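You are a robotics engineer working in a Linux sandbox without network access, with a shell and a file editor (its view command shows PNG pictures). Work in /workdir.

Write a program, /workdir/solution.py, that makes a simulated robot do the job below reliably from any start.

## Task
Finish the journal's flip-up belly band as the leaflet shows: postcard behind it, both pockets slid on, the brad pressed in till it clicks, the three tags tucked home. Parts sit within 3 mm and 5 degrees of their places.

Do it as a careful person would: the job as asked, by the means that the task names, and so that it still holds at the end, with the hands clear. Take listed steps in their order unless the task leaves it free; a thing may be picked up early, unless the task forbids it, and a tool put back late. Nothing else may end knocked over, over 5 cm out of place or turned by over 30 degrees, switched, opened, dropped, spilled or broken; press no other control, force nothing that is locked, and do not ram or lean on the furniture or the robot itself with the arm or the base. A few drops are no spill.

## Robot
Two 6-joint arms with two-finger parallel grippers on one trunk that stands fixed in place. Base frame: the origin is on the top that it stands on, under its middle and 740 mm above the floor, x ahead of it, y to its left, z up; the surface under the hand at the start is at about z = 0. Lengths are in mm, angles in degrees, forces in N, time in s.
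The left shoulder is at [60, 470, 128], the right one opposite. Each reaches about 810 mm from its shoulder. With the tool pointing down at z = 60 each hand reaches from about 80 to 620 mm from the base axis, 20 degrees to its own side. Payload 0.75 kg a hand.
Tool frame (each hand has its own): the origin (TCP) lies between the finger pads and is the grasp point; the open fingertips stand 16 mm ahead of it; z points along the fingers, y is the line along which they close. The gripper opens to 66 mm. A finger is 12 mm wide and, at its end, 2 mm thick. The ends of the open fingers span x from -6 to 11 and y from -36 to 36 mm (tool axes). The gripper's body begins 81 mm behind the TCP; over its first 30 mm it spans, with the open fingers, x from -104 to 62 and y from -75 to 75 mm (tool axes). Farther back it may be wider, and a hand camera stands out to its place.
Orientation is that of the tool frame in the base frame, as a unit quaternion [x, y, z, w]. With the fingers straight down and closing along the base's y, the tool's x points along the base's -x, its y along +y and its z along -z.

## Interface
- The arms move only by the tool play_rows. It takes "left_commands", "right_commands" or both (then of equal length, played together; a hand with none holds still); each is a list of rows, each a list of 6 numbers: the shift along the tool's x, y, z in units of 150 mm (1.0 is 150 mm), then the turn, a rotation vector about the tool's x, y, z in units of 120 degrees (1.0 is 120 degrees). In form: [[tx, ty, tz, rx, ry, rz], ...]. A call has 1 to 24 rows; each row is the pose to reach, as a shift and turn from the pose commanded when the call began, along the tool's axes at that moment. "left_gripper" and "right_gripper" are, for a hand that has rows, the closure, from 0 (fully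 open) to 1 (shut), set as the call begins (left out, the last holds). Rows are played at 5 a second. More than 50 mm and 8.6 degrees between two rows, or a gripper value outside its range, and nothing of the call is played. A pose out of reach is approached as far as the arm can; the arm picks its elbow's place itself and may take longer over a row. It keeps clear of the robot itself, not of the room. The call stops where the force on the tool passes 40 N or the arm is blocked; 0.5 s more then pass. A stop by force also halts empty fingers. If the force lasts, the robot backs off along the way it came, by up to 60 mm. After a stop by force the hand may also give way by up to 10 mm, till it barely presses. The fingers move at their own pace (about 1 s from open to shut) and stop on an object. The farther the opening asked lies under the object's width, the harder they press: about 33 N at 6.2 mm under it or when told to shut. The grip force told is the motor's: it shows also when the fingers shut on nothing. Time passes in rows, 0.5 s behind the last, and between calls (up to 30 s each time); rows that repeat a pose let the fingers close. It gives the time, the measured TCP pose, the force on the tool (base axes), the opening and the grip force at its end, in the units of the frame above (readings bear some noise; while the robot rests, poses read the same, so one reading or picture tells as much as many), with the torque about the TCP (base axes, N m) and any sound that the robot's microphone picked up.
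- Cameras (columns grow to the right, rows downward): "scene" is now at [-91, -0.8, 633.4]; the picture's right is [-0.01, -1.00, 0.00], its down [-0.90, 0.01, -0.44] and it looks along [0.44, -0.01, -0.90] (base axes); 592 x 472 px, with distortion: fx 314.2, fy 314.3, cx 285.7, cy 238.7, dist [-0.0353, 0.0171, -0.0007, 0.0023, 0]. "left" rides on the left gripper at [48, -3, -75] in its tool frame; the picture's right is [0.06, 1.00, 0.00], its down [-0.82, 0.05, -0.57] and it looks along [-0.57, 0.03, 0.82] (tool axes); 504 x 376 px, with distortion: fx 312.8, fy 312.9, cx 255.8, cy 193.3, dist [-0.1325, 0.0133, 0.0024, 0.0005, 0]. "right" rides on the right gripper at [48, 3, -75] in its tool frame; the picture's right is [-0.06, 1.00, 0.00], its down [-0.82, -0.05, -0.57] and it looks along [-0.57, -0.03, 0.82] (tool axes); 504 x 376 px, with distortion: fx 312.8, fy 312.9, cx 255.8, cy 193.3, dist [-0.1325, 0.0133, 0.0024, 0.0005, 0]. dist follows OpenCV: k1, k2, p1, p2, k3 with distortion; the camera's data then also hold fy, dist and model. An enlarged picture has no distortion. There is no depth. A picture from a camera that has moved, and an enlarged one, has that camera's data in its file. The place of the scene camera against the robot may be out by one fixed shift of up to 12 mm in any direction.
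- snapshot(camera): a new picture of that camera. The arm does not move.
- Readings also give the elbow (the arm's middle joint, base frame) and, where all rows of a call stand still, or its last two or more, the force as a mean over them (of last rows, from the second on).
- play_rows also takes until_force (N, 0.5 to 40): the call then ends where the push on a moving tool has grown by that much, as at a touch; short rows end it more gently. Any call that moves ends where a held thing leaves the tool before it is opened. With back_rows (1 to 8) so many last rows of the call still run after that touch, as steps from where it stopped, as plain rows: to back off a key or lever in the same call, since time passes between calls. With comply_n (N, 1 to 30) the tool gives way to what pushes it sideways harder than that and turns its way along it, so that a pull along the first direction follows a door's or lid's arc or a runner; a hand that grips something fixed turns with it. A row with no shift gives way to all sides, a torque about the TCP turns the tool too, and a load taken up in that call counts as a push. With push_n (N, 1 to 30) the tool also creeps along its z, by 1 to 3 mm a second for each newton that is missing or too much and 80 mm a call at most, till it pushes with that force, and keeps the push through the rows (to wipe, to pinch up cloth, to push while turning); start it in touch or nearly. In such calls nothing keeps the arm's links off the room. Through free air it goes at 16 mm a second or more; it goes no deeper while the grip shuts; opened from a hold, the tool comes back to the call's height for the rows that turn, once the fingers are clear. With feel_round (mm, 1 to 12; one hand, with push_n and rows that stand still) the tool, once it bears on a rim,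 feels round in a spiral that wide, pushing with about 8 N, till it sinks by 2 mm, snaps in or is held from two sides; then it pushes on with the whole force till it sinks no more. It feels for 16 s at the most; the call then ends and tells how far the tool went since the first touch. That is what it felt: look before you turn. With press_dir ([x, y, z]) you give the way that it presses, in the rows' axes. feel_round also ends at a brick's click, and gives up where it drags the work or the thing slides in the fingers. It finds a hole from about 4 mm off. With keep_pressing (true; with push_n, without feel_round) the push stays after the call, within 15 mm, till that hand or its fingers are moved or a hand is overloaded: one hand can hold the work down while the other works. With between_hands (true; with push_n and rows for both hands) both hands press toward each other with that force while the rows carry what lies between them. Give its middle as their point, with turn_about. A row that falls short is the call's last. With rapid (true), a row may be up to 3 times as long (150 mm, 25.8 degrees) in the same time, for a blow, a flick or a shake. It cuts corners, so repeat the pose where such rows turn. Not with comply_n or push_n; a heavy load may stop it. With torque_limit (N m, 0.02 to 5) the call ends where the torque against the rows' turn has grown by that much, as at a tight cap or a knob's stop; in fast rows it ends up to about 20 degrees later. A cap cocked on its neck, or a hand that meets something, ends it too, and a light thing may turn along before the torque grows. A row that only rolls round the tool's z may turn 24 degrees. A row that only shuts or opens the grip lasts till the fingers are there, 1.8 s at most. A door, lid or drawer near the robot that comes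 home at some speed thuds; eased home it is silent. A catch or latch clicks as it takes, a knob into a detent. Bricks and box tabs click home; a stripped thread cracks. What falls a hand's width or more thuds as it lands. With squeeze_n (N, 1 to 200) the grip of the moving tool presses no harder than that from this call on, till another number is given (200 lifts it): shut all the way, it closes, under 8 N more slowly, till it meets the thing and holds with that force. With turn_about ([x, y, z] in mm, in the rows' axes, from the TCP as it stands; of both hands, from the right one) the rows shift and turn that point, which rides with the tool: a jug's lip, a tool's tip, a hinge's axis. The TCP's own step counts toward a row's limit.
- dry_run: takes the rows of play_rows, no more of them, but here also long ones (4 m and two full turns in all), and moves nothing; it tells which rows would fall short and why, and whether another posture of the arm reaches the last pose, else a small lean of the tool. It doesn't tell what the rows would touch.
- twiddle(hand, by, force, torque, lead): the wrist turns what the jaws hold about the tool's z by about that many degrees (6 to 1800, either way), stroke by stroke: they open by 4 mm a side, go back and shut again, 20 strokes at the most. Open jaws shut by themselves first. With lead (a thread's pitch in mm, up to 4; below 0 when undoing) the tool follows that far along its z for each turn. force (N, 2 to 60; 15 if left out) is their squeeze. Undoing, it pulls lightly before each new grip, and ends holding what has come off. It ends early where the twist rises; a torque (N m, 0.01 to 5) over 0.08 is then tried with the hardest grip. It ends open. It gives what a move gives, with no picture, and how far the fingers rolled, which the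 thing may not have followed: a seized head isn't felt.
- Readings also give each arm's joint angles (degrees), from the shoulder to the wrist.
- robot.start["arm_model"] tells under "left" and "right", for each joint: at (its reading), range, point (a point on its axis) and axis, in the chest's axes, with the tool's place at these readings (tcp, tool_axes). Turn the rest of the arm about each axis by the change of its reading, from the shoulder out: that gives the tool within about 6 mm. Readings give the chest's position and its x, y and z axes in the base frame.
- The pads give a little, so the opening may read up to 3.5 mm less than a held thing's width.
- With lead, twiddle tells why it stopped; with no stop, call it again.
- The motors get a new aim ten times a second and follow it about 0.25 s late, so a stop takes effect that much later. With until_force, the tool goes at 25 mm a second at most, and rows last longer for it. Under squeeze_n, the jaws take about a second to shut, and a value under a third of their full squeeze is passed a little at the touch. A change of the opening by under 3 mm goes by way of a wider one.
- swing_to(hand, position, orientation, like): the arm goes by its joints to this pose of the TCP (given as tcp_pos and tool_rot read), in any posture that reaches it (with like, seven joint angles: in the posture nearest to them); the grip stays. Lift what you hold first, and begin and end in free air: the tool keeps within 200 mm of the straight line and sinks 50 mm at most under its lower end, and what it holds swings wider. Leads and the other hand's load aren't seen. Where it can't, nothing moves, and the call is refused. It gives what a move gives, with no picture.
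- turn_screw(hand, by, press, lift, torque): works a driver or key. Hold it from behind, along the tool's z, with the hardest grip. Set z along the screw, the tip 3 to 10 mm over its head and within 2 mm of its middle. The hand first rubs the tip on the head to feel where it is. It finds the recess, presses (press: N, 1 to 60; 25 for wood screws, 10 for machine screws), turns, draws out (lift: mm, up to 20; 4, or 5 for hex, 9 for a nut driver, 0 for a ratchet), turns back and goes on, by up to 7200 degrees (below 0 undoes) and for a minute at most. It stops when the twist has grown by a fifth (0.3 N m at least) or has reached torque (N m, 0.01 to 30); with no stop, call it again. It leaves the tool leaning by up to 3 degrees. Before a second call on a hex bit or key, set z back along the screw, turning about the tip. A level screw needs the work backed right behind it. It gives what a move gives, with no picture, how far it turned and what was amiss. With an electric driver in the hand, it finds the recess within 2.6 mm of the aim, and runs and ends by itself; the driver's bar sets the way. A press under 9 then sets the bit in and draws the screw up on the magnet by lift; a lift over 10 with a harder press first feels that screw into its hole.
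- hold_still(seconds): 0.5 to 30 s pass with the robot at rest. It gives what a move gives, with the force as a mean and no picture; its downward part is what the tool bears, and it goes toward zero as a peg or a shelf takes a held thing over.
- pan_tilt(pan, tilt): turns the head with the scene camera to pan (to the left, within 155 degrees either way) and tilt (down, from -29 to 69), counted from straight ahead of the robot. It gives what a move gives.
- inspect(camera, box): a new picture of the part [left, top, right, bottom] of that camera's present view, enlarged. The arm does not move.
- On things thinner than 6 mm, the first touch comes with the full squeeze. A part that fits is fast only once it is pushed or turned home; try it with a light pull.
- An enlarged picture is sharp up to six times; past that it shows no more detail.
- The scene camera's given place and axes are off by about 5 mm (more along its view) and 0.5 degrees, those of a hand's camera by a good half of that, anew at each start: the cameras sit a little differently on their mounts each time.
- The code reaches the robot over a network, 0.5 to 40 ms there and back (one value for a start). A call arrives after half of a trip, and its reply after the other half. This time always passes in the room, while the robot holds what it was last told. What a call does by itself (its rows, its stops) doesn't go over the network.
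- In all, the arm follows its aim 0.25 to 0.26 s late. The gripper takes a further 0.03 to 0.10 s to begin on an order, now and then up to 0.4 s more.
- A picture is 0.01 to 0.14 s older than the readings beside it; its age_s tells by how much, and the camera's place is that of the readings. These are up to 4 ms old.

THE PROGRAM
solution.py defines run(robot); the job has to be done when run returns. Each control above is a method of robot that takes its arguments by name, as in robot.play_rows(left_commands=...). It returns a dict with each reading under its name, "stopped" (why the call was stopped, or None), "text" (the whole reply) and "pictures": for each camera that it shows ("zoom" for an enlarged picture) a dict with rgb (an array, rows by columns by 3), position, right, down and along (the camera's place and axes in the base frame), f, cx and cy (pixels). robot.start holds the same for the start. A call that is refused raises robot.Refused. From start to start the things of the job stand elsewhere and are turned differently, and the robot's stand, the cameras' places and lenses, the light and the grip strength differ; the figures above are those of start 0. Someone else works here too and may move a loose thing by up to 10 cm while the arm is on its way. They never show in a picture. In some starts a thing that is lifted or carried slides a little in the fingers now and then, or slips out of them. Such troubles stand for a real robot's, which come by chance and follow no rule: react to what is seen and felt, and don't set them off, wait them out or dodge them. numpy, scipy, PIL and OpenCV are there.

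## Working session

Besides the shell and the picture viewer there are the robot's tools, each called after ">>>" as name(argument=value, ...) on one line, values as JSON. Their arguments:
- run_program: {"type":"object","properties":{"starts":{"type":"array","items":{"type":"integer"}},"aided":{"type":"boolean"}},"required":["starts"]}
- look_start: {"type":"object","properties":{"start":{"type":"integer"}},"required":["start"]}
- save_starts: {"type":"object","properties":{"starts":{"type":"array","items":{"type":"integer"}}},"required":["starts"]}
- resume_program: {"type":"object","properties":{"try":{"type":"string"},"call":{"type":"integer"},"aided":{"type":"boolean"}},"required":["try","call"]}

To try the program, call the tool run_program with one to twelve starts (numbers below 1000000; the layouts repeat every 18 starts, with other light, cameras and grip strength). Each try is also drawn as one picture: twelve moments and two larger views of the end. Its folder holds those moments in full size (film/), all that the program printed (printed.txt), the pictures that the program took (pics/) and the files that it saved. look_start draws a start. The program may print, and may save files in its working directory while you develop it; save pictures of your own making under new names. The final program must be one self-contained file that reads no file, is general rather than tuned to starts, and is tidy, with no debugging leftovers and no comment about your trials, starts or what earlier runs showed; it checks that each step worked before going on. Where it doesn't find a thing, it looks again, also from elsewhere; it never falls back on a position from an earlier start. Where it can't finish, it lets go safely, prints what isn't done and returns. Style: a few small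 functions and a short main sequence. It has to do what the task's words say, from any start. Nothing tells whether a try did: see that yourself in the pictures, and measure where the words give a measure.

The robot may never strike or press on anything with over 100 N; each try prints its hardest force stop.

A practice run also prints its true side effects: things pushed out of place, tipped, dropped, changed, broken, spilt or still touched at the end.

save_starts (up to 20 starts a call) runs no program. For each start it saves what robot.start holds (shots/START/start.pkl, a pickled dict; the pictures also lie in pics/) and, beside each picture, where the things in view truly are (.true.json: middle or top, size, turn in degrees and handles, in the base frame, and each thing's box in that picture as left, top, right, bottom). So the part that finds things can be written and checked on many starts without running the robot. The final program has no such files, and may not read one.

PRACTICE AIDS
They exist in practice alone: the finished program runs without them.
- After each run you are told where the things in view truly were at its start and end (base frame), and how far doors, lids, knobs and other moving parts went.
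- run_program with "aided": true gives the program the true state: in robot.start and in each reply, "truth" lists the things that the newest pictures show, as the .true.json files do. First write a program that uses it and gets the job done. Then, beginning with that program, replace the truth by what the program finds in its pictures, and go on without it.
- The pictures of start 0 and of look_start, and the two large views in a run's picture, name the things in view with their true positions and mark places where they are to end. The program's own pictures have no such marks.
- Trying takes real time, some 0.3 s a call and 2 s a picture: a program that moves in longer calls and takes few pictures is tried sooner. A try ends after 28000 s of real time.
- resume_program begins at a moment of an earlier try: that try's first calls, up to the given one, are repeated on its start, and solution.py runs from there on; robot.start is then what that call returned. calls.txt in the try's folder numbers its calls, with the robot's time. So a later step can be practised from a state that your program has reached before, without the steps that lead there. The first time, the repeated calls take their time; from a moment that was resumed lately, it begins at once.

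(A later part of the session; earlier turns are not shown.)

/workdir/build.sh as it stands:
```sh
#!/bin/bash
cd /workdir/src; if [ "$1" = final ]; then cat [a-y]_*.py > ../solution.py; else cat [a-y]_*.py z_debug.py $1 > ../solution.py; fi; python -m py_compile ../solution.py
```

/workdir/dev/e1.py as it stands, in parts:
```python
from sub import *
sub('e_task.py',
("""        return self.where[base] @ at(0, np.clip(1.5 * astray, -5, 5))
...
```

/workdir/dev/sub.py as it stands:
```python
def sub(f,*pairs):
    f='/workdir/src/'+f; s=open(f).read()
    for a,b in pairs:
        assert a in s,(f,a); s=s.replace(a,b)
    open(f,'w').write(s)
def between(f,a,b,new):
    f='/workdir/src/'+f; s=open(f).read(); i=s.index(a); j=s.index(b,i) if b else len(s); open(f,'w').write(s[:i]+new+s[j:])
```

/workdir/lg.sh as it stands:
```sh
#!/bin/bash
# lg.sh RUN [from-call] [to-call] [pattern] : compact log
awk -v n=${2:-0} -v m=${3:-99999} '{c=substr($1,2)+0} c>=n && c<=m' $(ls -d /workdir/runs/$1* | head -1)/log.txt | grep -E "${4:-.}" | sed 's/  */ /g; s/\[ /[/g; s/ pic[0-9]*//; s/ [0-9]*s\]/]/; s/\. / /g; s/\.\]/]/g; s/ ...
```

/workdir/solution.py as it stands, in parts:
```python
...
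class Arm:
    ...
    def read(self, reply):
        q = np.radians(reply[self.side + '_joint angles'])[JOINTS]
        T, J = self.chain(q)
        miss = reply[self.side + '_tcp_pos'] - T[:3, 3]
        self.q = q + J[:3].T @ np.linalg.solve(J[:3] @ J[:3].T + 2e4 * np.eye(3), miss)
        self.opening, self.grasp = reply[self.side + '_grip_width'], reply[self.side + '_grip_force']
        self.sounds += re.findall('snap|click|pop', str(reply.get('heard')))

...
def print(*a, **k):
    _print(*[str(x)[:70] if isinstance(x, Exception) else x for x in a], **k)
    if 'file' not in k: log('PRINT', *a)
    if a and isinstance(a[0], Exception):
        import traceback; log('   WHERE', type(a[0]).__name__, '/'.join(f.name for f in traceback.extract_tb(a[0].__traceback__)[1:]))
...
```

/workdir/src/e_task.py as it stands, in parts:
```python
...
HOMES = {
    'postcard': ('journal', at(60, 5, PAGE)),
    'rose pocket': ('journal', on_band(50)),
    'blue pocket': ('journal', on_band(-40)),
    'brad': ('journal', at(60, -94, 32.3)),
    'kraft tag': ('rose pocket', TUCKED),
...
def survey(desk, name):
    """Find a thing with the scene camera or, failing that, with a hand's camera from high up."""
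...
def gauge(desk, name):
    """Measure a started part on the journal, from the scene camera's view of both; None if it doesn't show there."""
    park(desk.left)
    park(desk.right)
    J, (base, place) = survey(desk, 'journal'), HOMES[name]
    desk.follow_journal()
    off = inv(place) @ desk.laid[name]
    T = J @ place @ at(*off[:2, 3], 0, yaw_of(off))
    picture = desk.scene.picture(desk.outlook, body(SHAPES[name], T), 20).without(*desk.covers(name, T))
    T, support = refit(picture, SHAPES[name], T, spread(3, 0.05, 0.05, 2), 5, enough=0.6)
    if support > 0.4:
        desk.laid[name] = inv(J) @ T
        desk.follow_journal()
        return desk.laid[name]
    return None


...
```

>>> run_program(starts=[1,4,6,13,8,17], aided=true)

```text
start 1: the program ran to its end; ended at 132 s after 102 calls; force stops 0; side effects: none; picture: runs/067_start1/film.png
truly, at the start (base frame, mm): open journal middle [245.0, 65.0, 14.0], turned -91.0 degrees; fern postcard middle [168.0, -175.0, 20.0], turned -90.0 degrees; rose pocket middle [330.0, -145.0, 20.0], turned -90.0 degrees; blue pocket middle [250.0, -145.0, 20.0], turned -90.0 degrees; kraft button tag middle [344.0, -250.0, 20.0], turned -90.0 degrees; striped button tag middle [286.0, -250.0, 20.0], turned -90.0 degrees; dotted button tag middle [228.0, -250.0, 20.0], turned -90.0 degrees; brass brad middle [157.0, -275.0, 20.0], turned -90.0 degrees; belly band middle [361.0, 4.0, 132.0], turned to 97.0 degrees (shut 0.0, open 150.0); belly band leaflet middle [507.0, 172.0, 133.0], turned -91.0 degrees; ephemera board middle [250.0, -205.0, 10.0], turned -90.0 degrees
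truly, at the end (base frame, mm): open journal middle [256.0, 66.0, 14.0], turned -90.0 degrees; fern postcard middle [168.0, -175.0, 20.0], turned -90.0 degrees; rose pocket middle [330.0, -145.0, 20.0], turned -90.0 degrees; blue pocket middle [250.0, -145.0, 20.0], turned -90.0 degrees; kraft button tag middle [344.0, -250.0, 20.0], turned -90.0 degrees; striped button tag middle [286.0, -250.0, 20.0], turned -90.0 degrees; dotted button tag middle [228.0, -250.0, 20.0], turned -90.0 degrees; brass brad middle [157.0, -275.0, 20.0], turned -90.0 degrees; pink toddler t-shirt middle [288.0, 556.0, 23.0]; ephemera board middle [250.0, -205.0, 10.0], turned -90.0 degrees; belly band leaflet middle [507.0, 172.0, 133.0], turned -91.0 degrees
truly, parts that move: belly band turns from 0 (shut) to 150 (open) degrees: 97 at the start, -0 to 133.8 on the way, -0 at the end
PLANTED 97.7 ([507.0, 172.0, 133.0], -91.0) ([256.0, 64.0, 14.0], -91.0)
END fern -; rose -; blue -; brass -; kraft -; striped -; dotted - calls 101

start 4: the program ran to its end; ended at 114 s after 92 calls; force stops 0; side effects: none; picture: runs/067_start4/film.png
truly, at the start (base frame, mm): open journal middle [248.0, 86.0, 14.0], turned -93.0 degrees; fern postcard middle [175.0, -188.0, 20.0], turned -85.0 degrees; rose pocket middle [334.0, -145.0, 20.0], turned -85.0 degrees; blue pocket middle [254.0, -152.0, 20.0], turned -85.0 degrees; kraft button tag middle [357.0, -248.0, 20.0], turned -85.0 degrees; striped button tag middle [299.0, -253.0, 20.0], turned -85.0 degrees; dotted button tag middle [241.0, -258.0, 20.0], turned -85.0 degrees; brass brad middle [172.0, -289.0, 20.0], turned -85.0 degrees; belly band middle [361.0, 19.0, 132.0], turned to 97.0 degrees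 (shut 0.0, open 150.0); belly band leaflet middle [501.0, 211.0, 133.0], turned -93.0 degrees; ephemera board middle [259.0, -211.0, 10.0], turned -85.0 degrees
truly, at the end (base frame, mm): open journal middle [249.0, 89.0, 14.0], turned -93.0 degrees; fern postcard middle [175.0, -188.0, 20.0], turned -85.0 degrees; rose pocket middle [334.0, -145.0, 20.0], turned -85.0 degrees; blue pocket middle [254.0, -152.0, 20.0], turned -85.0 degrees; kraft button tag middle [357.0, -248.0, 20.0], turned -85.0 degrees; striped button tag middle [299.0, -253.0, 20.0], turned -85.0 degrees; dotted button tag middle [241.0, -258.0, 20.0], turned -85.0 degrees; brass brad middle [172.0, -289.0, 20.0], turned -85.0 degrees; pink toddler t-shirt middle [288.0, 555.0, 23.0]; ephemera board middle [259.0, -211.0, 10.0], turned -85.0 degrees; belly band leaflet middle [503.0, 217.0, 133.0], turned -93.0 degrees; belly band middle [245.0, 29.0, 28.0], turned to -0.0 degrees (shut 0.0, open 150.0)
truly, parts that move: belly band turns from 0 (shut) to 150 (open) degrees: 97 at the start, -0 to 133.1 on the way, -0 at the end
PLANTED 97.0 ([501.0, 211.0, 133.0], -93.0) ([248.0, 86.0, 14.0], -93.0)
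END fern -; rose -; blue -; brass -; kraft -; striped -; dotted - calls 91

start 6: the program ran to its end; ended at 161 s after 119 calls; force stops 0; side effects: none; picture: runs/067_start6/film.png
truly, at the start (base frame, mm): open journal middle [245.0, 72.0, 14.0], turned -99.0 degrees; fern postcard middle [168.0, -175.0, 20.0], turned -90.0 degrees; rose pocket middle [330.0, -145.0, 20.0], turned -90.0 degrees; blue pocket middle [250.0, -145.0, 20.0], turned -90.0 degrees; kraft button tag middle [344.0, -250.0, 20.0], turned -90.0 degrees; striped button tag middle [286.0, -250.0, 20.0], turned -90.0 degrees; dotted button tag middle [228.0, -250.0, 20.0], turned -90.0 degrees; brass brad middle [157.0, -275.0, 20.0], turned -90.0 degrees; belly band middle [350.0, -6.0, 132.0], turned to 97.0 degrees (shut 0.0, open 150.0); ephemera board middle [250.0, -205.0, 10.0], turned -90.0 degrees; belly band leaflet middle [498.0, 220.0, 133.0], turned -91.0 degrees
truly, at the end (base frame, mm): open journal middle [271.0, 72.0, 14.0], turned -97.0 degrees; fern postcard middle [168.0, -175.0, 20.0], turned -90.0 degrees; rose pocket middle [330.0, -145.0, 20.0], turned -90.0 degrees; blue pocket middle [250.0, -145.0, 20.0], turned -90.0 degrees; kraft button tag middle [344.0, -250.0, 20.0], turned -90.0 degrees; striped button tag middle [286.0, -250.0, 20.0], turned -90.0 degrees; dotted button tag middle [228.0, -250.0, 20.0], turned -90.0 degrees; brass brad middle [157.0, -275.0, 20.0], turned -90.0 degrees; pink toddler t-shirt middle [288.0, 555.0, 23.0]; ephemera board middle [250.0, -205.0, 10.0], turned -90.0 degrees; belly band leaflet middle [500.0, 220.0, 133.0], turned -91.0 degrees
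truly, parts that move: belly band turns from 0 (shut) to 150 (open) degrees: 97 at the start, -0 to 150 on the way, -0 at the end
PLANTED 97.0 ([500.0, 220.0, 133.0], -91.0) ([271.0, 66.0, 14.0], -99.0)
END fern -; rose -; blue -; brass -; kraft -; striped -; dotted - calls 118

start 13: the program ran to its end; ended at 159 s after 118 calls; force stops 0; side effects: none; picture: runs/067_start13/film.png
truly, at the start (base frame, mm): open journal middle [221.0, 95.0, 14.0], turned -82.0 degrees; fern postcard middle [169.0, -157.0, 20.0], turned -95.0 degrees; rose pocket middle [333.0, -140.0, 20.0], turned -95.0 degrees; blue pocket middle [253.0, -133.0, 20.0], turned -95.0 degrees; kraft button tag middle [338.0, -246.0, 20.0], turned -95.0 degrees; striped button tag middle [281.0, -241.0, 20.0], turned -95.0 degrees; dotted button tag middle [223.0, -236.0, 20.0], turned -95.0 degrees; brass brad middle [150.0, -255.0, 20.0], turned -95.0 degrees; belly band middle [345.0, 50.0, 132.0], turned to 97.0 degrees (shut 0.0, open 150.0); belly band leaflet middle [514.0, 176.0, 133.0], turned -94.0 degrees; ephemera board middle [248.0, -193.0, 10.0], turned -95.0 degrees
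truly, at the end (base frame, mm): open journal middle [238.0, 88.0, 14.0], turned -80.0 degrees; fern postcard middle [169.0, -157.0, 20.0], turned -95.0 degrees; rose pocket middle [333.0, -140.0, 20.0], turned -95.0 degrees; blue pocket middle [253.0, -133.0, 20.0], turned -95.0 degrees; kraft button tag middle [338.0, -246.0, 20.0], turned -95.0 degrees; striped button tag middle [281.0, -241.0, 20.0], turned -95.0 degrees; dotted button tag middle [223.0, -236.0, 20.0], turned -95.0 degrees; brass brad middle [150.0, -255.0, 20.0], turned -95.0 degrees; pink toddler t-shirt middle [288.0, 556.0, 23.0]; ephemera board middle [248.0, -193.0, 10.0], turned -95.0 degrees; belly band leaflet middle [515.0, 183.0, 133.0], turned -94.0 degrees; belly band middle [247.0, 29.0, 28.0], turned to -0.0 degrees (shut 0.0, open 150.0)
truly, parts that move: belly band turns from 0 (shut) to 150 (open) degrees: 97 at the start, -0 to 137.3 on the way, -0 at the end
PLANTED 103.4 ([514.0, 176.0, 133.0], -94.0) ([238.0, 82.0, 14.0], -82.0)
END fern -; rose -; blue -; brass -; kraft -; striped -; dotted - calls 117

start 8: the program ran to its end; ended at 168 s after 124 calls; force stops 0; side effects: none; picture: runs/067_start8/film.png
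truly, at the start (base frame, mm): open journal middle [247.0, 94.0, 14.0], turned -61.0 degrees; fern postcard middle [181.0, -182.0, 20.0], turned -88.0 degrees; rose pocket middle [341.0, -146.0, 20.0], turned -88.0 degrees; blue pocket middle [261.0, -149.0, 20.0], turned -88.0 degrees; kraft button tag middle [359.0, -251.0, 20.0], turned -88.0 degrees; striped button tag middle [301.0, -253.0, 20.0], turned -88.0 degrees; dotted button tag middle [243.0, -255.0, 20.0], turned -88.0 degrees; brass brad middle [173.0, -282.0, 20.0], turned -88.0 degrees; belly band middle [378.0, 98.0, 132.0], turned to 97.0 degrees (shut 0.0, open 150.0); ephemera board middle [264.0, -209.0, 10.0], turned -88.0 degrees; belly band leaflet middle [525.0, 260.0, 133.0], turned -90.0 degrees
truly, at the end (base frame, mm): open journal middle [254.0, 108.0, 14.0], turned -58.0 degrees; fern postcard middle [181.0, -182.0, 20.0], turned -88.0 degrees; rose pocket middle [341.0, -146.0, 20.0], turned -88.0 degrees; blue pocket middle [261.0, -149.0, 20.0], turned -88.0 degrees; kraft button tag middle [359.0, -251.0, 20.0], turned -88.0 degrees; striped button tag middle [301.0, -253.0, 20.0], turned -88.0 degrees; dotted button tag middle [243.0, -255.0, 20.0], turned -88.0 degrees; brass brad middle [173.0, -282.0, 20.0], turned -88.0 degrees; pink toddler t-shirt middle [288.0, 555.0, 23.0]; ephemera board middle [264.0, -209.0, 10.0], turned -88.0 degrees; belly band leaflet middle [535.0, 265.0, 133.0], turned -88.0 degrees; belly band middle [285.0, 57.0, 28.0], turned to -0.0 degrees (shut 0.0, open 150.0)
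truly, parts that move: belly band turns from 0 (shut) to 150 (open) degrees: 97 at the start, -0 to 142.4 on the way, -0 at the end
PLANTED 137.7 ([525.0, 260.0, 133.0], -90.0) ([260.0, 100.0, 14.0], -61.0)
END fern -; rose -; blue -; brass -; kraft -; striped -; dotted - calls 123

start 17: the program ran to its end; ended at 139 s after 108 calls; force stops 0; side effects: none; picture: runs/067_start17/film.png
truly, at the start (base frame, mm): open journal middle [273.0, 76.0, 14.0], turned -84.0 degrees; fern postcard middle [222.0, -164.0, 20.0], turned -91.0 degrees; rose pocket middle [384.0, -137.0, 20.0], turned -91.0 degrees; blue pocket middle [304.0, -136.0, 20.0], turned -91.0 degrees; kraft button tag middle [396.0, -242.0, 20.0], turned -91.0 degrees; striped button tag middle [338.0, -241.0, 20.0], turned -91.0 degrees; dotted button tag middle [280.0, -240.0, 20.0], turned -91.0 degrees; brass brad middle [209.0, -264.0, 20.0], turned -91.0 degrees; belly band middle [395.0, 28.0, 132.0], turned to 97.0 degrees (shut 0.0, open 150.0); belly band leaflet middle [574.0, 213.0, 133.0], turned -90.0 degrees; ephemera board middle [303.0, -196.0, 10.0], turned -91.0 degrees
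truly, at the end (base frame, mm): open journal middle [273.0, 83.0, 14.0], turned -82.0 degrees; fern postcard middle [222.0, -164.0, 20.0], turned -91.0 degrees; rose pocket middle [384.0, -137.0, 20.0], turned -91.0 degrees; blue pocket middle [304.0, -136.0, 20.0], turned -91.0 degrees; kraft button tag middle [396.0, -242.0, 20.0], turned -91.0 degrees; striped button tag middle [338.0, -241.0, 20.0], turned -91.0 degrees; dotted button tag middle [280.0, -240.0, 20.0], turned -91.0 degrees; brass brad middle [209.0, -264.0, 20.0], turned -91.0 degrees; pink toddler t-shirt middle [338.0, 555.0, 23.0]; ephemera board middle [303.0, -196.0, 10.0], turned -91.0 degrees; folded toddler t-shirt middle [70.0, 760.0, 36.0], turned -89.0 degrees
truly, parts that move: belly band turns from 0 (shut) to 150 (open) degrees: 97 at the start, -0 to 145.9 on the way, -0 at the end
PLANTED 97.0 ([574.0, 213.0, 133.0], -90.0) ([273.0, 76.0, 14.0], -84.0)
END fern -; rose -; blue -; brass -; kraft -; striped -; dotted - calls 107
```

```bash
cd /workdir; for s in 1 4 6 13 8 17; do echo $s; ./lg.sh 067_start$s 50 999 'ANGLE|true belly|PRINT' | tr '\n' ' ' | cut -c1-600; echo; done
```

```text
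1
[65] true belly band [373.0, 3.0, 132.0] 97.7 [81] PRINT PLANTED 97.7 ([507.0, 172.0, 133.0], -91.0) ([256.0, 64.0, 14.0], -91.0) [85] ANGLE 128.5 true 97.7 23222222334433323443433333333333353444555758 [101] PRINT END fern -; rose -; blue -; brass -; kraft -; striped -; dotted - calls 101 

4
[71] PRINT PLANTED 97.0 ([501.0, 211.0, 133.0], -93.0) ([248.0, 86.0, 14.0], -93.0) [75] ANGLE 125.5 true 97.0 11111111110111222121110101333333333444445666 [89] true belly band leaflet [503.0, 217.0, 133.0] -93.0 0 [0.0, 265.0] [89] true belly band [245.0, 29.0, 28.0] -0.0 [91] PRINT END fern -; rose -; blue -; brass -; kraft -; striped -; dotted - calls 91 

6
[65] true belly band leaflet [500.0, 220.0, 133.0] -91.0 0 [0.0, 265.0] [81] PRINT PLANTED 97.0 ([500.0, 220.0, 133.0], -91.0) ([271.0, 66.0, 14.0], -99.0) [85] ANGLE 0 true 97.0 01000000001001000000010110000000000000000000 [102] ANGLE 0 true 97.0 11100000000100000100000000000000000000000000 [118] PRINT END fern -; rose -; blue -; brass -; kraft -; striped -; dotted - calls 118 

13
[69] true belly band [361.0, 52.0, 131.0] 97.9 [81] true belly band [373.0, 39.0, 130.0] 103.4 [97] PRINT PLANTED 103.4 ([514.0, 176.0, 133.0], -94.0) ([238.0, 82.0, 14.0], -82.0) [101] ANGLE 128.5 true 103.4 22222212223222222222222233222233444444565677 [115] true belly band leaflet [515.0, 183.0, 133.0] -94.0 0 [0.0, 265.0] [115] true belly band [247.0, 29.0, 28.0] -0.0 [117] PRINT END fern -; rose -; blue -; brass -; kraft -; striped -; dotted - calls 117 

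8
[65] true belly band [395.0, 106.0, 131.0] 99.1 [82] true belly band [448.0, 135.0, 98.0] 137.7 [83] PRINT PLANTED 137.7 ([525.0, 260.0, 133.0], -90.0) ([260.0, 100.0, 14.0], -61.0) [87] ANGLE 0 true 137.7 00000000001220232100000000000001110100000012 [105] ANGLE 0 true 137.7 00000000001121232100001000000001011001010111 [121] true belly band leaflet [535.0, 265.0, 133.0] -88.0 0 [0.0, 265.0] [121] true belly band [285.0, 57.0, 28.0] -0.0 [123] PRINT END fern -; rose -; blue -; brass -; kraft -; striped -; dotted - calls 123 

17
[70] PRINT PLANTED 97.0 ([574.0, 213.0, 133.0], -90.0) ([273.0, 76.0, 14.0], -84.0) [74] ANGLE 0 true 97.0 22222222222222221222222322243333231011100100 [91] ANGLE 0 true 97.0 22222223212222222222222322334332231011101111 [107] PRINT END fern -; rose -; blue -; brass -; kraft -; striped -; dotted - calls 107 
```

```bash
cd /workdir; find runs -name 'fit*.pkl' -delete; python - <<'E'
s=open('/workdir/src/a_geo.py').read()
if not s.startswith('"""'):
    open('/workdir/src/a_geo.py','w').write('''"""Finish the journal's flip-up belly band: postcard, band, pockets, brad and tags, in the leaflet's order."""
'''+s)
E
./build.sh final; cat > dev/lint.py <<'E'
import ast,collections
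src=open('/workdir/solution.py').read(); t=ast.parse(src)
print('lines',src.count('\n'),'long',[i+1 for i,l in enumerate(src.split('\n')) if len(l)>120], 'trail',[i+1 for i,l in enumerate(src.split('\n')) if l!=l.rstrip()])
loads=collections.Counter(n.id for n in ast.walk(t) if isinstance(n,ast.Name) and isinstance(n.ctx,ast.Load))
attrs=collections.Counter(n.attr for n in ast.walk(t) if isinstance(n,ast.Attribute) and isinstance(n.ctx,ast.Load))
for n in ast.walk(t):
    if isinstance(n,(ast.FunctionDef,ast.ClassDef)) and not loads[n.name] and not attrs[n.name] and n.name not in('run','__init__'): print('unused def',n.name)
    if isinstance(n,ast.Attribute) and isinstance(n.ctx,ast.Store) and not attrs[n.attr]: print('unused attr',n.attr)
    if isinstance(n,ast.alias) and not loads[n.asname or n.name]: print('unused import',n.name)
    if isinstance(n,ast.FunctionDef):
        l={m.id for m in ast.walk(n) if isinstance(m,ast.Name) and isinstance(m.ctx,ast.Load)}
        for m in ast.walk(n):
            nm=m.id if isinstance(m,ast.Name) and isinstance(m.ctx,ast.Store) else m.arg if isinstance(m,ast.arg) else None
            if nm and nm not in l and nm not in('_','self'): print('unused local',n.name,nm)
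for n in t.body:
    if isinstance(n,ast.Assign):
        for m in ast.walk(n.targets[0]):
            if isinstance(m,ast.Name) and not loads[m.id]: print('unused global',m.id)
print('longest',sorted(((n.end_lineno-n.lineno+1,n.name) for n in ast.walk(t) if isinstance(n,ast.FunctionDef)))[-4:])
E
python dev/lint.py; grep -n 'open(\|pickle\|truth' solution.py; rm -rf src_bak11; cp -r src src_bak11; ls runs/067_start8 | grep -v '^fit\|state'
```

```text
lines 1474 long [] trail []
unused local gauge base
longest [(23, 'search'), (28, 'calibrate'), (28, 'find_edges'), (32, 'slide_home')]
calls.txt
film
film.png
log.txt
pics
printed.txt
solution.py
steps.txt
```

```bash
cd /workdir; python - <<'E'
exec(open('/workdir/dev/sub.py').read())
sub('e_task.py',("J, (base, place) = survey(desk, 'journal'), HOMES[name]","J, place = survey(desk, 'journal'), HOMES[name][1]"))
E
./build.sh final; python dev/lint.py; cp src/e_task.py src_bak11/; md5sum solution.py
```

```text
lines 1474 long [] trail []
longest [(23, 'search'), (28, 'calibrate'), (28, 'find_edges'), (32, 'slide_home')]
c27bd09999d74588b8c703b1a3e141a1  solution.py
```

>>> run_program(starts=[256,257,258,259,260,261,262,263,264,265,266,267])

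```text
start 256: the program ran to its end; ended at 668 s after 662 calls; force stops 0; side effects: none; picture: runs/068_start256/film.png
truly, at the start (base frame, mm): open journal middle [248.0, 86.0, 14.0], turned -93.0 degrees; fern postcard middle [175.0, -188.0, 20.0], turned -85.0 degrees; rose pocket middle [334.0, -145.0, 20.0], turned -85.0 degrees; blue pocket middle [254.0, -152.0, 20.0], turned -85.0 degrees; kraft button tag middle [357.0, -248.0, 20.0], turned -85.0 degrees; striped button tag middle [299.0, -253.0, 20.0], turned -85.0 degrees; dotted button tag middle [241.0, -258.0, 20.0], turned -85.0 degrees; brass brad middle [172.0, -289.0, 20.0], turned -85.0 degrees; belly band middle [361.0, 19.0, 132.0], turned to 97.0 degrees (shut 0.0, open 150.0); ephemera board middle [259.0, -211.0, 10.0], turned -85.0 degrees; belly band leaflet middle [501.0, 211.0, 133.0], turned -93.0 degrees
truly, at the end (base frame, mm): open journal middle [249.0, 87.0, 14.0], turned -94.0 degrees; fern postcard middle [250.0, 27.0, 27.0], turned -94.0 degrees; rose pocket middle [295.0, 25.0, 29.0], turned -93.0 degrees; blue pocket middle [205.0, 31.0, 29.0], turned -93.0 degrees; kraft button tag middle [295.0, 10.0, 35.0], turned -93.0 degrees; striped button tag middle [205.0, 16.0, 35.0], turned -93.0 degrees; dotted button tag middle [194.0, 176.0, 27.0], turned -95.0 degrees; brass brad middle [151.0, 33.0, 29.0], turned -88.0 degrees; pink toddler t-shirt middle [288.0, 555.0, 23.0]; ephemera board middle [259.0, -212.0, 10.0], turned -85.0 degrees; belly band leaflet middle [501.0, 211.0, 133.0], turned -93.0 degrees
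truly, parts that move: belly band turns from 0 (shut) to 150 (open) degrees: 97 at the start, -0 to 97 on the way, -0 at the end
The belly band is finished.

start 257: the program ran to its end; ended at 668 s after 678 calls; force stops 0; side effects: none; picture: runs/068_start257/film.png
truly, at the start (base frame, mm): open journal middle [219.0, 80.0, 14.0], turned -98.0 degrees; fern postcard middle [175.0, -182.0, 20.0], turned -88.0 degrees; rose pocket middle [336.0, -147.0, 20.0], turned -88.0 degrees; blue pocket middle [256.0, -149.0, 20.0], turned -88.0 degrees; kraft button tag middle [353.0, -251.0, 20.0], turned -88.0 degrees; striped button tag middle [295.0, -253.0, 20.0], turned -88.0 degrees; dotted button tag middle [237.0, -255.0, 20.0], turned -88.0 degrees; brass brad middle [167.0, -282.0, 20.0], turned -88.0 degrees; belly band middle [326.0, 4.0, 132.0], turned to 97.0 degrees (shut 0.0, open 150.0); ephemera board middle [258.0, -209.0, 10.0], turned -88.0 degrees; belly band leaflet middle [502.0, 241.0, 133.0], turned -88.0 degrees
truly, at the end (base frame, mm): open journal middle [248.0, 73.0, 14.0], turned -98.0 degrees; fern postcard middle [246.0, 13.0, 27.0], turned -98.0 degrees; rose pocket middle [290.0, 7.0, 29.0], turned -98.0 degrees; blue pocket middle [201.0, 19.0, 29.0], turned -98.0 degrees; kraft button tag middle [288.0, -7.0, 35.0], turned -98.0 degrees; striped button tag middle [198.0, 5.0, 35.0], turned -99.0 degrees; dotted button tag middle [201.0, 166.0, 27.0], turned -99.0 degrees; brass brad middle [147.0, 26.0, 29.0], turned -96.0 degrees; pink toddler t-shirt middle [288.0, 555.0, 23.0]; ephemera board middle [257.0, -209.0, 10.0], turned -88.0 degrees; belly band leaflet middle [502.0, 241.0,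 133.0], turned -88.0 degrees
truly, parts that move: belly band turns from 0 (shut) to 150 (open) degrees: 97 at the start, -0 to 100.5 on the way, -0 at the end
The belly band is finished.

start 258: the program ran to its end; ended at 665 s after 664 calls; force stops 0; side effects: none; picture: runs/068_start258/film.png
truly, at the start (base frame, mm): open journal middle [245.0, 72.0, 14.0], turned -99.0 degrees; fern postcard middle [168.0, -175.0, 20.0], turned -90.0 degrees; rose pocket middle [330.0, -145.0, 20.0], turned -90.0 degrees; blue pocket middle [250.0, -145.0, 20.0], turned -90.0 degrees; kraft button tag middle [344.0, -250.0, 20.0], turned -90.0 degrees; striped button tag middle [286.0, -250.0, 20.0], turned -90.0 degrees; dotted button tag middle [228.0, -250.0, 20.0], turned -90.0 degrees; brass brad middle [157.0, -275.0, 20.0], turned -90.0 degrees; belly band middle [350.0, -6.0, 132.0], turned to 97.0 degrees (shut 0.0, open 150.0); ephemera board middle [250.0, -205.0, 10.0], turned -90.0 degrees; belly band leaflet middle [498.0, 220.0, 133.0], turned -91.0 degrees
truly, at the end (base frame, mm): open journal middle [245.0, 72.0, 14.0], turned -99.0 degrees; fern postcard middle [242.0, 13.0, 27.0], turned -99.0 degrees; rose pocket middle [286.0, 5.0, 29.0], turned -99.0 degrees; blue pocket middle [197.0, 19.0, 29.0], turned -100.0 degrees; kraft button tag middle [283.0, -10.0, 35.0], turned -100.0 degrees; striped button tag middle [194.0, 6.0, 35.0], turned -100.0 degrees; dotted button tag middle [200.0, 166.0, 27.0], turned -100.0 degrees; brass brad middle [143.0, 27.0, 29.0], turned -99.0 degrees; pink toddler t-shirt middle [288.0, 556.0, 23.0]; ephemera board middle [250.0, -206.0, 10.0], turned -90.0 degrees; belly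 band leaflet middle [498.0, 220.0, 133.0], turned -91.0 degrees
truly, parts that move: belly band turns from 0 (shut) to 150 (open) degrees: 97 at the start, -0 to 97 on the way, -0 at the end
The belly band is finished.

start 259: the program ran to its end; ended at 728 s after 730 calls; force stops 0; side effects: none; picture: runs/068_start259/film.png
truly, at the start (base frame, mm): open journal middle [223.0, 71.0, 14.0], turned -95.0 degrees; fern postcard middle [168.0, -175.0, 20.0], turned -90.0 degrees; rose pocket middle [330.0, -145.0, 20.0], turned -90.0 degrees; blue pocket middle [250.0, -145.0, 20.0], turned -90.0 degrees; kraft button tag middle [344.0, -250.0, 20.0], turned -90.0 degrees; striped button tag middle [286.0, -250.0, 20.0], turned -90.0 degrees; dotted button tag middle [228.0, -250.0, 20.0], turned -90.0 degrees; brass brad middle [142.0, -238.0, 19.0], turned 175.0 degrees; belly band middle [335.0, 1.0, 132.0], turned to 97.0 degrees (shut 0.0, open 150.0); ephemera board middle [250.0, -205.0, 10.0], turned -90.0 degrees; belly band leaflet middle [504.0, 215.0, 133.0], turned -90.0 degrees
truly, at the end (base frame, mm): open journal middle [256.0, 65.0, 14.0], turned -95.0 degrees; fern postcard middle [256.0, 5.0, 27.0], turned -95.0 degrees; rose pocket middle [301.0, 2.0, 29.0], turned -94.0 degrees; blue pocket middle [212.0, 9.0, 29.0], turned -95.0 degrees; kraft button tag middle [300.0, -13.0, 35.0], turned -94.0 degrees; striped button tag middle [210.0, -5.0, 35.0], turned -96.0 degrees; dotted button tag middle [204.0, 156.0, 27.0], turned -96.0 degrees; brass brad middle [158.0, 13.0, 29.0], turned -131.0 degrees; pink toddler t-shirt middle [288.0, 556.0, 23.0]; ephemera board middle [250.0, -205.0, 10.0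], turned -90.0 degrees; belly band leaflet middle [504.0, 215.0, 133.0], turned -90.0 degrees
truly, parts that move: belly band turns from 0 (shut) to 150 (open) degrees: 97 at the start, -0 to 100.9 on the way, -0 at the end
The belly band is finished.

start 260: the program ran to its end; ended at 765 s after 764 calls; force stops 0; side effects: none; picture: runs/068_start260/film.png
truly, at the start (base frame, mm): open journal middle [247.0, 94.0, 14.0], turned -61.0 degrees; fern postcard middle [181.0, -182.0, 20.0], turned -88.0 degrees; rose pocket middle [341.0, -146.0, 20.0], turned -88.0 degrees; blue pocket middle [261.0, -149.0, 20.0], turned -88.0 degrees; kraft button tag middle [359.0, -251.0, 20.0], turned -88.0 degrees; striped button tag middle [301.0, -253.0, 20.0], turned -88.0 degrees; dotted button tag middle [243.0, -255.0, 20.0], turned -88.0 degrees; brass brad middle [173.0, -282.0, 20.0], turned -88.0 degrees; belly band middle [378.0, 98.0, 132.0], turned to 97.0 degrees (shut 0.0, open 150.0); ephemera board middle [264.0, -209.0, 10.0], turned -88.0 degrees; belly band leaflet middle [525.0, 260.0, 133.0], turned -90.0 degrees
truly, at the end (base frame, mm): open journal middle [268.0, 98.0, 14.0], turned -60.0 degrees; fern postcard middle [302.0, 49.0, 27.0], turned -60.0 degrees; rose pocket middle [340.0, 71.0, 29.0], turned -60.0 degrees; blue pocket middle [263.0, 26.0, 29.0], turned -60.0 degrees; kraft button tag middle [347.0, 58.0, 35.0], turned -60.0 degrees; striped button tag middle [270.0, 14.0, 35.0], turned -59.0 degrees; dotted button tag middle [174.0, 142.0, 27.0], turned -61.0 degrees; brass brad middle [216.0, -1.0, 29.0], turned -63.0 degrees; pink toddler t-shirt middle [288.0, 555.0, 23.0]; ephemera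 board middle [264.0, -208.0, 10.0], turned -88.0 degrees; belly band leaflet middle [525.0, 260.0, 133.0], turned -90.0 degrees; belly band middle [297.0, 45.0, 28.0], turned to -0.0 degrees (shut 0.0, open 150.0)
truly, parts that move: belly band turns from 0 (shut) to 150 (open) degrees: 97 at the start, -0 to 100.2 on the way, -0 at the end
The belly band is finished.

start 261: the program ran to its end; ended at 641 s after 650 calls; force stops 0; side effects: none; picture: runs/068_start261/film.png
truly, at the start (base frame, mm): open journal middle [237.0, 58.0, 14.0], turned -97.0 degrees; fern postcard middle [168.0, -175.0, 20.0], turned -90.0 degrees; rose pocket middle [330.0, -145.0, 20.0], turned -90.0 degrees; blue pocket middle [250.0, -145.0, 20.0], turned -90.0 degrees; kraft button tag middle [344.0, -250.0, 20.0], turned -90.0 degrees; striped button tag middle [286.0, -250.0, 20.0], turned -90.0 degrees; dotted button tag middle [228.0, -250.0, 20.0], turned -90.0 degrees; brass brad middle [139.0, -260.0, 20.0], turned 69.0 degrees; belly band middle [345.0, -15.0, 132.0], turned to 97.0 degrees (shut 0.0, open 150.0); belly band leaflet middle [519.0, 190.0, 133.0], turned -86.0 degrees; ephemera board middle [250.0, -205.0, 10.0], turned -90.0 degrees
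truly, at the end (base frame, mm): open journal middle [262.0, 53.0, 14.0], turned -96.0 degrees; fern postcard middle [260.0, -7.0, 27.0], turned -96.0 degrees; rose pocket middle [304.0, -13.0, 29.0], turned -96.0 degrees; blue pocket middle [214.0, -2.0, 29.0], turned -96.0 degrees; kraft button tag middle [304.0, -27.0, 35.0], turned -96.0 degrees; striped button tag middle [213.0, -15.0, 35.0], turned -96.0 degrees; dotted button tag middle [212.0, 145.0, 27.0], turned -99.0 degrees; brass brad middle [161.0, 4.0, 29.0], turned 63.0 degrees; pink toddler t-shirt middle [288.0, 556.0, 23.0]; ephemera board middle [250.0, -205.0, 10.0], turned -90.0 degrees; belly band leaflet middle [519.0, 190.0, 133.0], turned -86.0 degrees
truly, parts that move: belly band turns from 0 (shut) to 150 (open) degrees: 97 at the start, -0 to 98.1 on the way, -0 at the end
The belly band is finished.

start 262: the simulator could not run this start; take another

start 263: the program ran to its end; ended at 802 s after 805 calls; force stops 0; side effects: none; picture: runs/068_start263/film.png
truly, at the start (base frame, mm): open journal middle [234.0, 56.0, 14.0], turned -85.0 degrees; fern postcard middle [181.0, -174.0, 20.0], turned -92.0 degrees; rose pocket middle [344.0, -149.0, 20.0], turned -92.0 degrees; blue pocket middle [264.0, -146.0, 20.0], turned -92.0 degrees; kraft button tag middle [355.0, -255.0, 20.0], turned -92.0 degrees; striped button tag middle [297.0, -253.0, 20.0], turned -92.0 degrees; dotted button tag middle [239.0, -251.0, 20.0], turned -92.0 degrees; brass brad middle [167.0, -273.0, 20.0], turned -92.0 degrees; belly band middle [355.0, 6.0, 132.0], turned to 97.0 degrees (shut 0.0, open 150.0); ephemera board middle [262.0, -206.0,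 10.0], turned -92.0 degrees; belly band leaflet middle [519.0, 227.0, 133.0], turned -92.0 degrees
truly, at the end (base frame, mm): open journal middle [234.0, 69.0, 14.0], turned -84.0 degrees; fern postcard middle [246.0, 11.0, 27.0], turned -84.0 degrees; rose pocket middle [291.0, 14.0, 29.0], turned -82.0 degrees; blue pocket middle [202.0, 5.0, 29.0], turned -85.0 degrees; kraft button tag middle [293.0, 0.0, 35.0], turned -82.0 degrees; striped button tag middle [202.0, -8.0, 35.0], turned -84.0 degrees; dotted button tag middle [166.0, 148.0, 27.0], turned -85.0 degrees; brass brad middle [147.0, -1.0, 29.0], turned -175.0 degrees; pink toddler t-shirt middle [288.0, 555.0, 23.0]; ephemera board middle [262.0, -207.0, 10.0], turned -92.0 degrees; belly band leaflet middle [519.0, 227.0, 133.0], turned -92.0 degrees
truly, parts that move: belly band turns from 0 (shut) to 150 (open) degrees: 97 at the start, -0 to 101.3 on the way, -0 at the end
the right arm was stopped (stopped in row 7 (right hand): the held thing left the tool; the commanded pose is now the measured one)
the right arm was stopped (stopped in row 12 (right hand): the held thing left the tool; the commanded pose is now the measured one)
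The belly band is finished.

start 264: the program ran to its end; ended at 693 s after 696 calls; force stops 0; side effects: none; picture: runs/068_start264/film.png
truly, at the start (base frame, mm): open journal middle [284.0, 76.0, 14.0], turned -93.0 degrees; fern postcard middle [231.0, -145.0, 20.0], turned -94.0 degrees; rose pocket middle [395.0, -127.0, 20.0], turned -94.0 degrees; blue pocket middle [315.0, -122.0, 20.0], turned -94.0 degrees; kraft button tag middle [401.0, -233.0, 20.0], turned -94.0 degrees; striped button tag middle [344.0, -229.0, 20.0], turned -94.0 degrees; dotted button tag middle [286.0, -225.0, 20.0], turned -94.0 degrees; brass brad middle [213.0, -244.0, 20.0], turned -94.0 degrees; belly band middle [397.0, 10.0, 132.0], turned to 97.0 degrees (shut 0.0, open 150.0); belly band leaflet middle [537.0, 211.0, 133.0], turned -85.0 degrees; ephemera board middle [311.0, -181.0, 10.0], turned -94.0 degrees
truly, at the end (base frame, mm): open journal middle [284.0, 77.0, 14.0], turned -93.0 degrees; fern postcard middle [286.0, 19.0, 27.0], turned -93.0 degrees; rose pocket middle [331.0, 15.0, 29.0], turned -93.0 degrees; blue pocket middle [241.0, 20.0, 29.0], turned -93.0 degrees; kraft button tag middle [331.0, 0.0, 35.0], turned -93.0 degrees; striped button tag middle [239.0, 6.0, 35.0], turned -93.0 degrees; dotted button tag middle [229.0, 167.0, 27.0], turned -94.0 degrees; brass brad middle [187.0, 22.0, 29.0], turned -97.0 degrees; pink toddler t-shirt middle [338.0, 555.0, 23.0]; ephemera board middle [311.0, -182.0, 10.0], turned -94.0 degrees; belly band leaflet middle [537.0, 211.0, 133.0], turned -85.0 degrees
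truly, parts that move: belly band turns from 0 (shut) to 150 (open) degrees: 97 at the start, -0 to 97 on the way, -0 at the end
the fingers do not get down to the dotted tag
The belly band is finished.

start 265: the simulator could not run this start; take another

start 266: the program ran to its end; ended at 677 s after 672 calls; force stops 0; side effects: none; picture: runs/068_start266/film.png
truly, at the start (base frame, mm): open journal middle [219.0, 95.0, 14.0], turned -102.0 degrees; fern postcard middle [182.0, -162.0, 20.0], turned -90.0 degrees; rose pocket middle [344.0, -132.0, 20.0], turned -90.0 degrees; blue pocket middle [264.0, -132.0, 20.0], turned -90.0 degrees; kraft button tag middle [358.0, -237.0, 20.0], turned -90.0 degrees; striped button tag middle [300.0, -237.0, 20.0], turned -90.0 degrees; dotted button tag middle [242.0, -237.0, 20.0], turned -90.0 degrees; brass brad middle [163.0, -238.0, 19.0], turned -17.0 degrees; belly band middle [320.0, 12.0, 132.0], turned to 97.0 degrees (shut 0.0, open 150.0); ephemera board middle [264.0, -192.0, 10.0], turned -90.0 degrees; belly band leaflet middle [503.0, 237.0, 133.0], turned -92.0 degrees
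truly, at the end (base frame, mm): open journal middle [264.0, 87.0, 14.0], turned -101.0 degrees; fern postcard middle [258.0, 28.0, 27.0], turned -101.0 degrees; rose pocket middle [302.0, 19.0, 29.0], turned -101.0 degrees; blue pocket middle [213.0, 36.0, 29.0], turned -101.0 degrees; kraft button tag middle [299.0, 4.0, 35.0], turned -101.0 degrees; striped button tag middle [210.0, 23.0, 35.0], turned -101.0 degrees; dotted button tag middle [222.0, 183.0, 27.0], turned -103.0 degrees; brass brad middle [160.0, 46.0, 29.0], turned -30.0 degrees; pink toddler t-shirt middle [288.0, 556.0, 23.0]; ephemera board middle [263.0, -192.0, 10.0], turned -90.0 degrees; belly band leaflet middle [503.0, 237.0, 133.0], turned -92.0 degrees; belly band middle [251.0, 28.0, 28.0], turned to -0.0 degrees (shut 0.0, open 150.0)
truly, parts that move: belly band turns from 0 (shut) to 150 (open) degrees: 97 at the start, -0 to 103.5 on the way, -0 at the end
The belly band is finished.

start 267: the program ran to its end; ended at 649 s after 650 calls; force stops 0; side effects: none; picture: runs/068_start267/film.png
truly, at the start (base frame, mm): open journal middle [277.0, 91.0, 14.0], turned -78.0 degrees; fern postcard middle [240.0, -165.0, 20.0], turned -94.0 degrees; rose pocket middle [404.0, -147.0, 20.0], turned -94.0 degrees; blue pocket middle [324.0, -141.0, 20.0], turned -94.0 degrees; kraft button tag middle [410.0, -252.0, 20.0], turned -94.0 degrees; striped button tag middle [353.0, -248.0, 20.0], turned -94.0 degrees; dotted button tag middle [295.0, -244.0, 20.0], turned -94.0 degrees; brass brad middle [222.0, -264.0, 20.0], turned -94.0 degrees; belly band middle [403.0, 57.0, 132.0], turned to 97.0 degrees (shut 0.0, open 150.0); ephemera board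 middle [320.0, -201.0, 10.0], turned -94.0 degrees; belly band leaflet middle [559.0, 196.0, 133.0], turned -96.0 degrees
truly, at the end (base frame, mm): open journal middle [277.0, 92.0, 14.0], turned -78.0 degrees; fern postcard middle [295.0, 35.0, 27.0], turned -78.0 degrees; rose pocket middle [338.0, 44.0, 29.0], turned -78.0 degrees; blue pocket middle [250.0, 25.0, 29.0], turned -78.0 degrees; kraft button tag middle [342.0, 30.0, 35.0], turned -77.0 degrees; striped button tag middle [253.0, 12.0, 35.0], turned -77.0 degrees; dotted button tag middle [200.0, 164.0, 27.0], turned -79.0 degrees; brass brad middle [198.0, 13.0, 29.0], turned -82.0 degrees; pink toddler t-shirt middle [338.0, 556.0, 23.0]; ephemera board middle [319.0, -201.0, 10.0], turned -94.0 degrees; folded toddler t-shirt middle [69.0, 760.0, 36.0], turned -89.0 degrees; belly band middle [289.0, 33.0, 28.0], turned to -0.0 degrees (shut 0.0, open 150.0)
truly, parts that move: belly band turns from 0 (shut) to 150 (open) degrees: 97 at the start, -0 to 97 on the way, -0 at the end
The belly band is finished.
```

```bash
cd /workdir; ls -d runs/068*; ls runs/068_start262 runs/068_start265 2>&1 | head; cat > dev/judge.py <<'E'
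import sys,numpy as np
G=[(60,5),(60,50),(60,-40),(74,50),(74,-40),(-85.3,-60),(60,-94)]; N='card rose blue kraft strip dot brad'.split()
for line in sys.stdin:
    if not line.strip(): continue
    s,*r=line.split(';'); r=[list(map(float,x.split())) for x in r]; J=r[0]; a=np.radians(J[2]); R=np.array([[np.cos(a),np.sin(a)],[-np.sin(a),np.cos(a)]])
    e=[np.linalg.norm(R@(np.array(p[:2])-J[:2])-g) for p,g in zip(r[1:],G)]; y=[abs((p[2]-J[2]+90)%180-90) for p in r[1:7]]
    print(s,' '.join(f'{n} {x:.1f}' for n,x in zip(N,e)),'| max',round(max(e),1),'yaw',max(y))
E
python dev/judge.py <<'E'
256;249 87 -94;250 27 -94;295 25 -93;205 31 -93;295 10 -93;205 16 -93;194 176 -95;151 33
257;248 73 -98;246 13 -98;290 7 -98;201 19 -98;288 -7 -98;198 5 -99;201 166 -99;147 26
258;245 72 -99;242 13 -99;286 5 -99;197 19 -100;283 -10 -100;194 6 -100;200 166 -100;143 27
259;256 65 -95;256 5 -95;301 2 -94;212 9 -95;300 -13 -94;210 -5 -96;204 156 -96;158 13
260;268 98 -60;302 49 -60;340 71 -60;263 26 -60;347 58 -60;270 14 -59;174 142 -61;216 -1
261;262 53 -96;260 -7 -96;304 -13 -96;214 -2 -96;304 -27 -96;213 -15 -96;212 145 -99;161 4
263;234 69 -84;246 11 -84;291 14 -82;202 5 -85;293 0 -82;202 -8 -84;166 148 -85;147 -1
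264;284 77 -93;286 19 -93;331 15 -93;241 20 -93;331 0 -93;239 6 -93;229 167 -94;187 22
266;264 87 -101;258 28 -101;302 19 -101;213 36 -101;299 4 -101;210 23 -101;222 183 -103;160 46
267;277 92 -78;295 35 -78;338 44 -78;250 25 -78;342 30 -77;253 12 -77;200 164 -79;198 13
E
```

```text
runs/068_start256
runs/068_start257
runs/068_start258
runs/068_start259
runs/068_start260
runs/068_start261
runs/068_start263
runs/068_start264
runs/068_start266
runs/068_start267
ls: cannot access 'runs/068_start262': No such file or directory
ls: cannot access 'runs/068_start265': No such file or directory
256 card 0.3 rose 1.4 blue 1.1 kraft 1.3 strip 1.1 dot 1.1 brad 0.7 | max 1.4 yaw 1.0
257 card 1.4 rose 0.9 blue 1.0 kraft 0.8 strip 0.3 dot 0.6 brad 0.8 | max 1.4 yaw 1.0
258 card 1.8 rose 1.0 blue 0.9 kraft 1.1 strip 0.8 dot 1.0 brad 0.5 | max 1.8 yaw 1.0
259 card 0.3 rose 1.2 blue 1.1 kraft 0.6 strip 0.4 dot 0.9 brad 1.0 | max 1.2 yaw 1.0
260 card 0.6 rose 1.3 blue 0.4 kraft 1.6 strip 0.4 dot 0.6 brad 0.6 | max 1.6 yaw 1.0
261 card 0.7 rose 1.8 blue 2.0 kraft 1.2 strip 2.0 dot 1.2 brad 1.5 | max 2.0 yaw 3.0
263 card 1.4 rose 1.1 blue 1.5 kraft 1.7 strip 0.8 dot 0.7 brad 0.5 | max 1.7 yaw 2.0
264 card 2.2 rose 0.6 blue 0.8 kraft 1.1 strip 1.4 dot 1.7 brad 0.0 | max 2.2 yaw 1.0
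266 card 1.0 rose 0.6 blue 0.4 kraft 0.8 strip 1.2 dot 1.0 brad 0.3 | max 1.2 yaw 2.0
267 card 0.9 rose 0.5 blue 0.3 kraft 0.7 strip 0.7 dot 1.2 brad 0.9 | max 1.2 yaw 1.0
```

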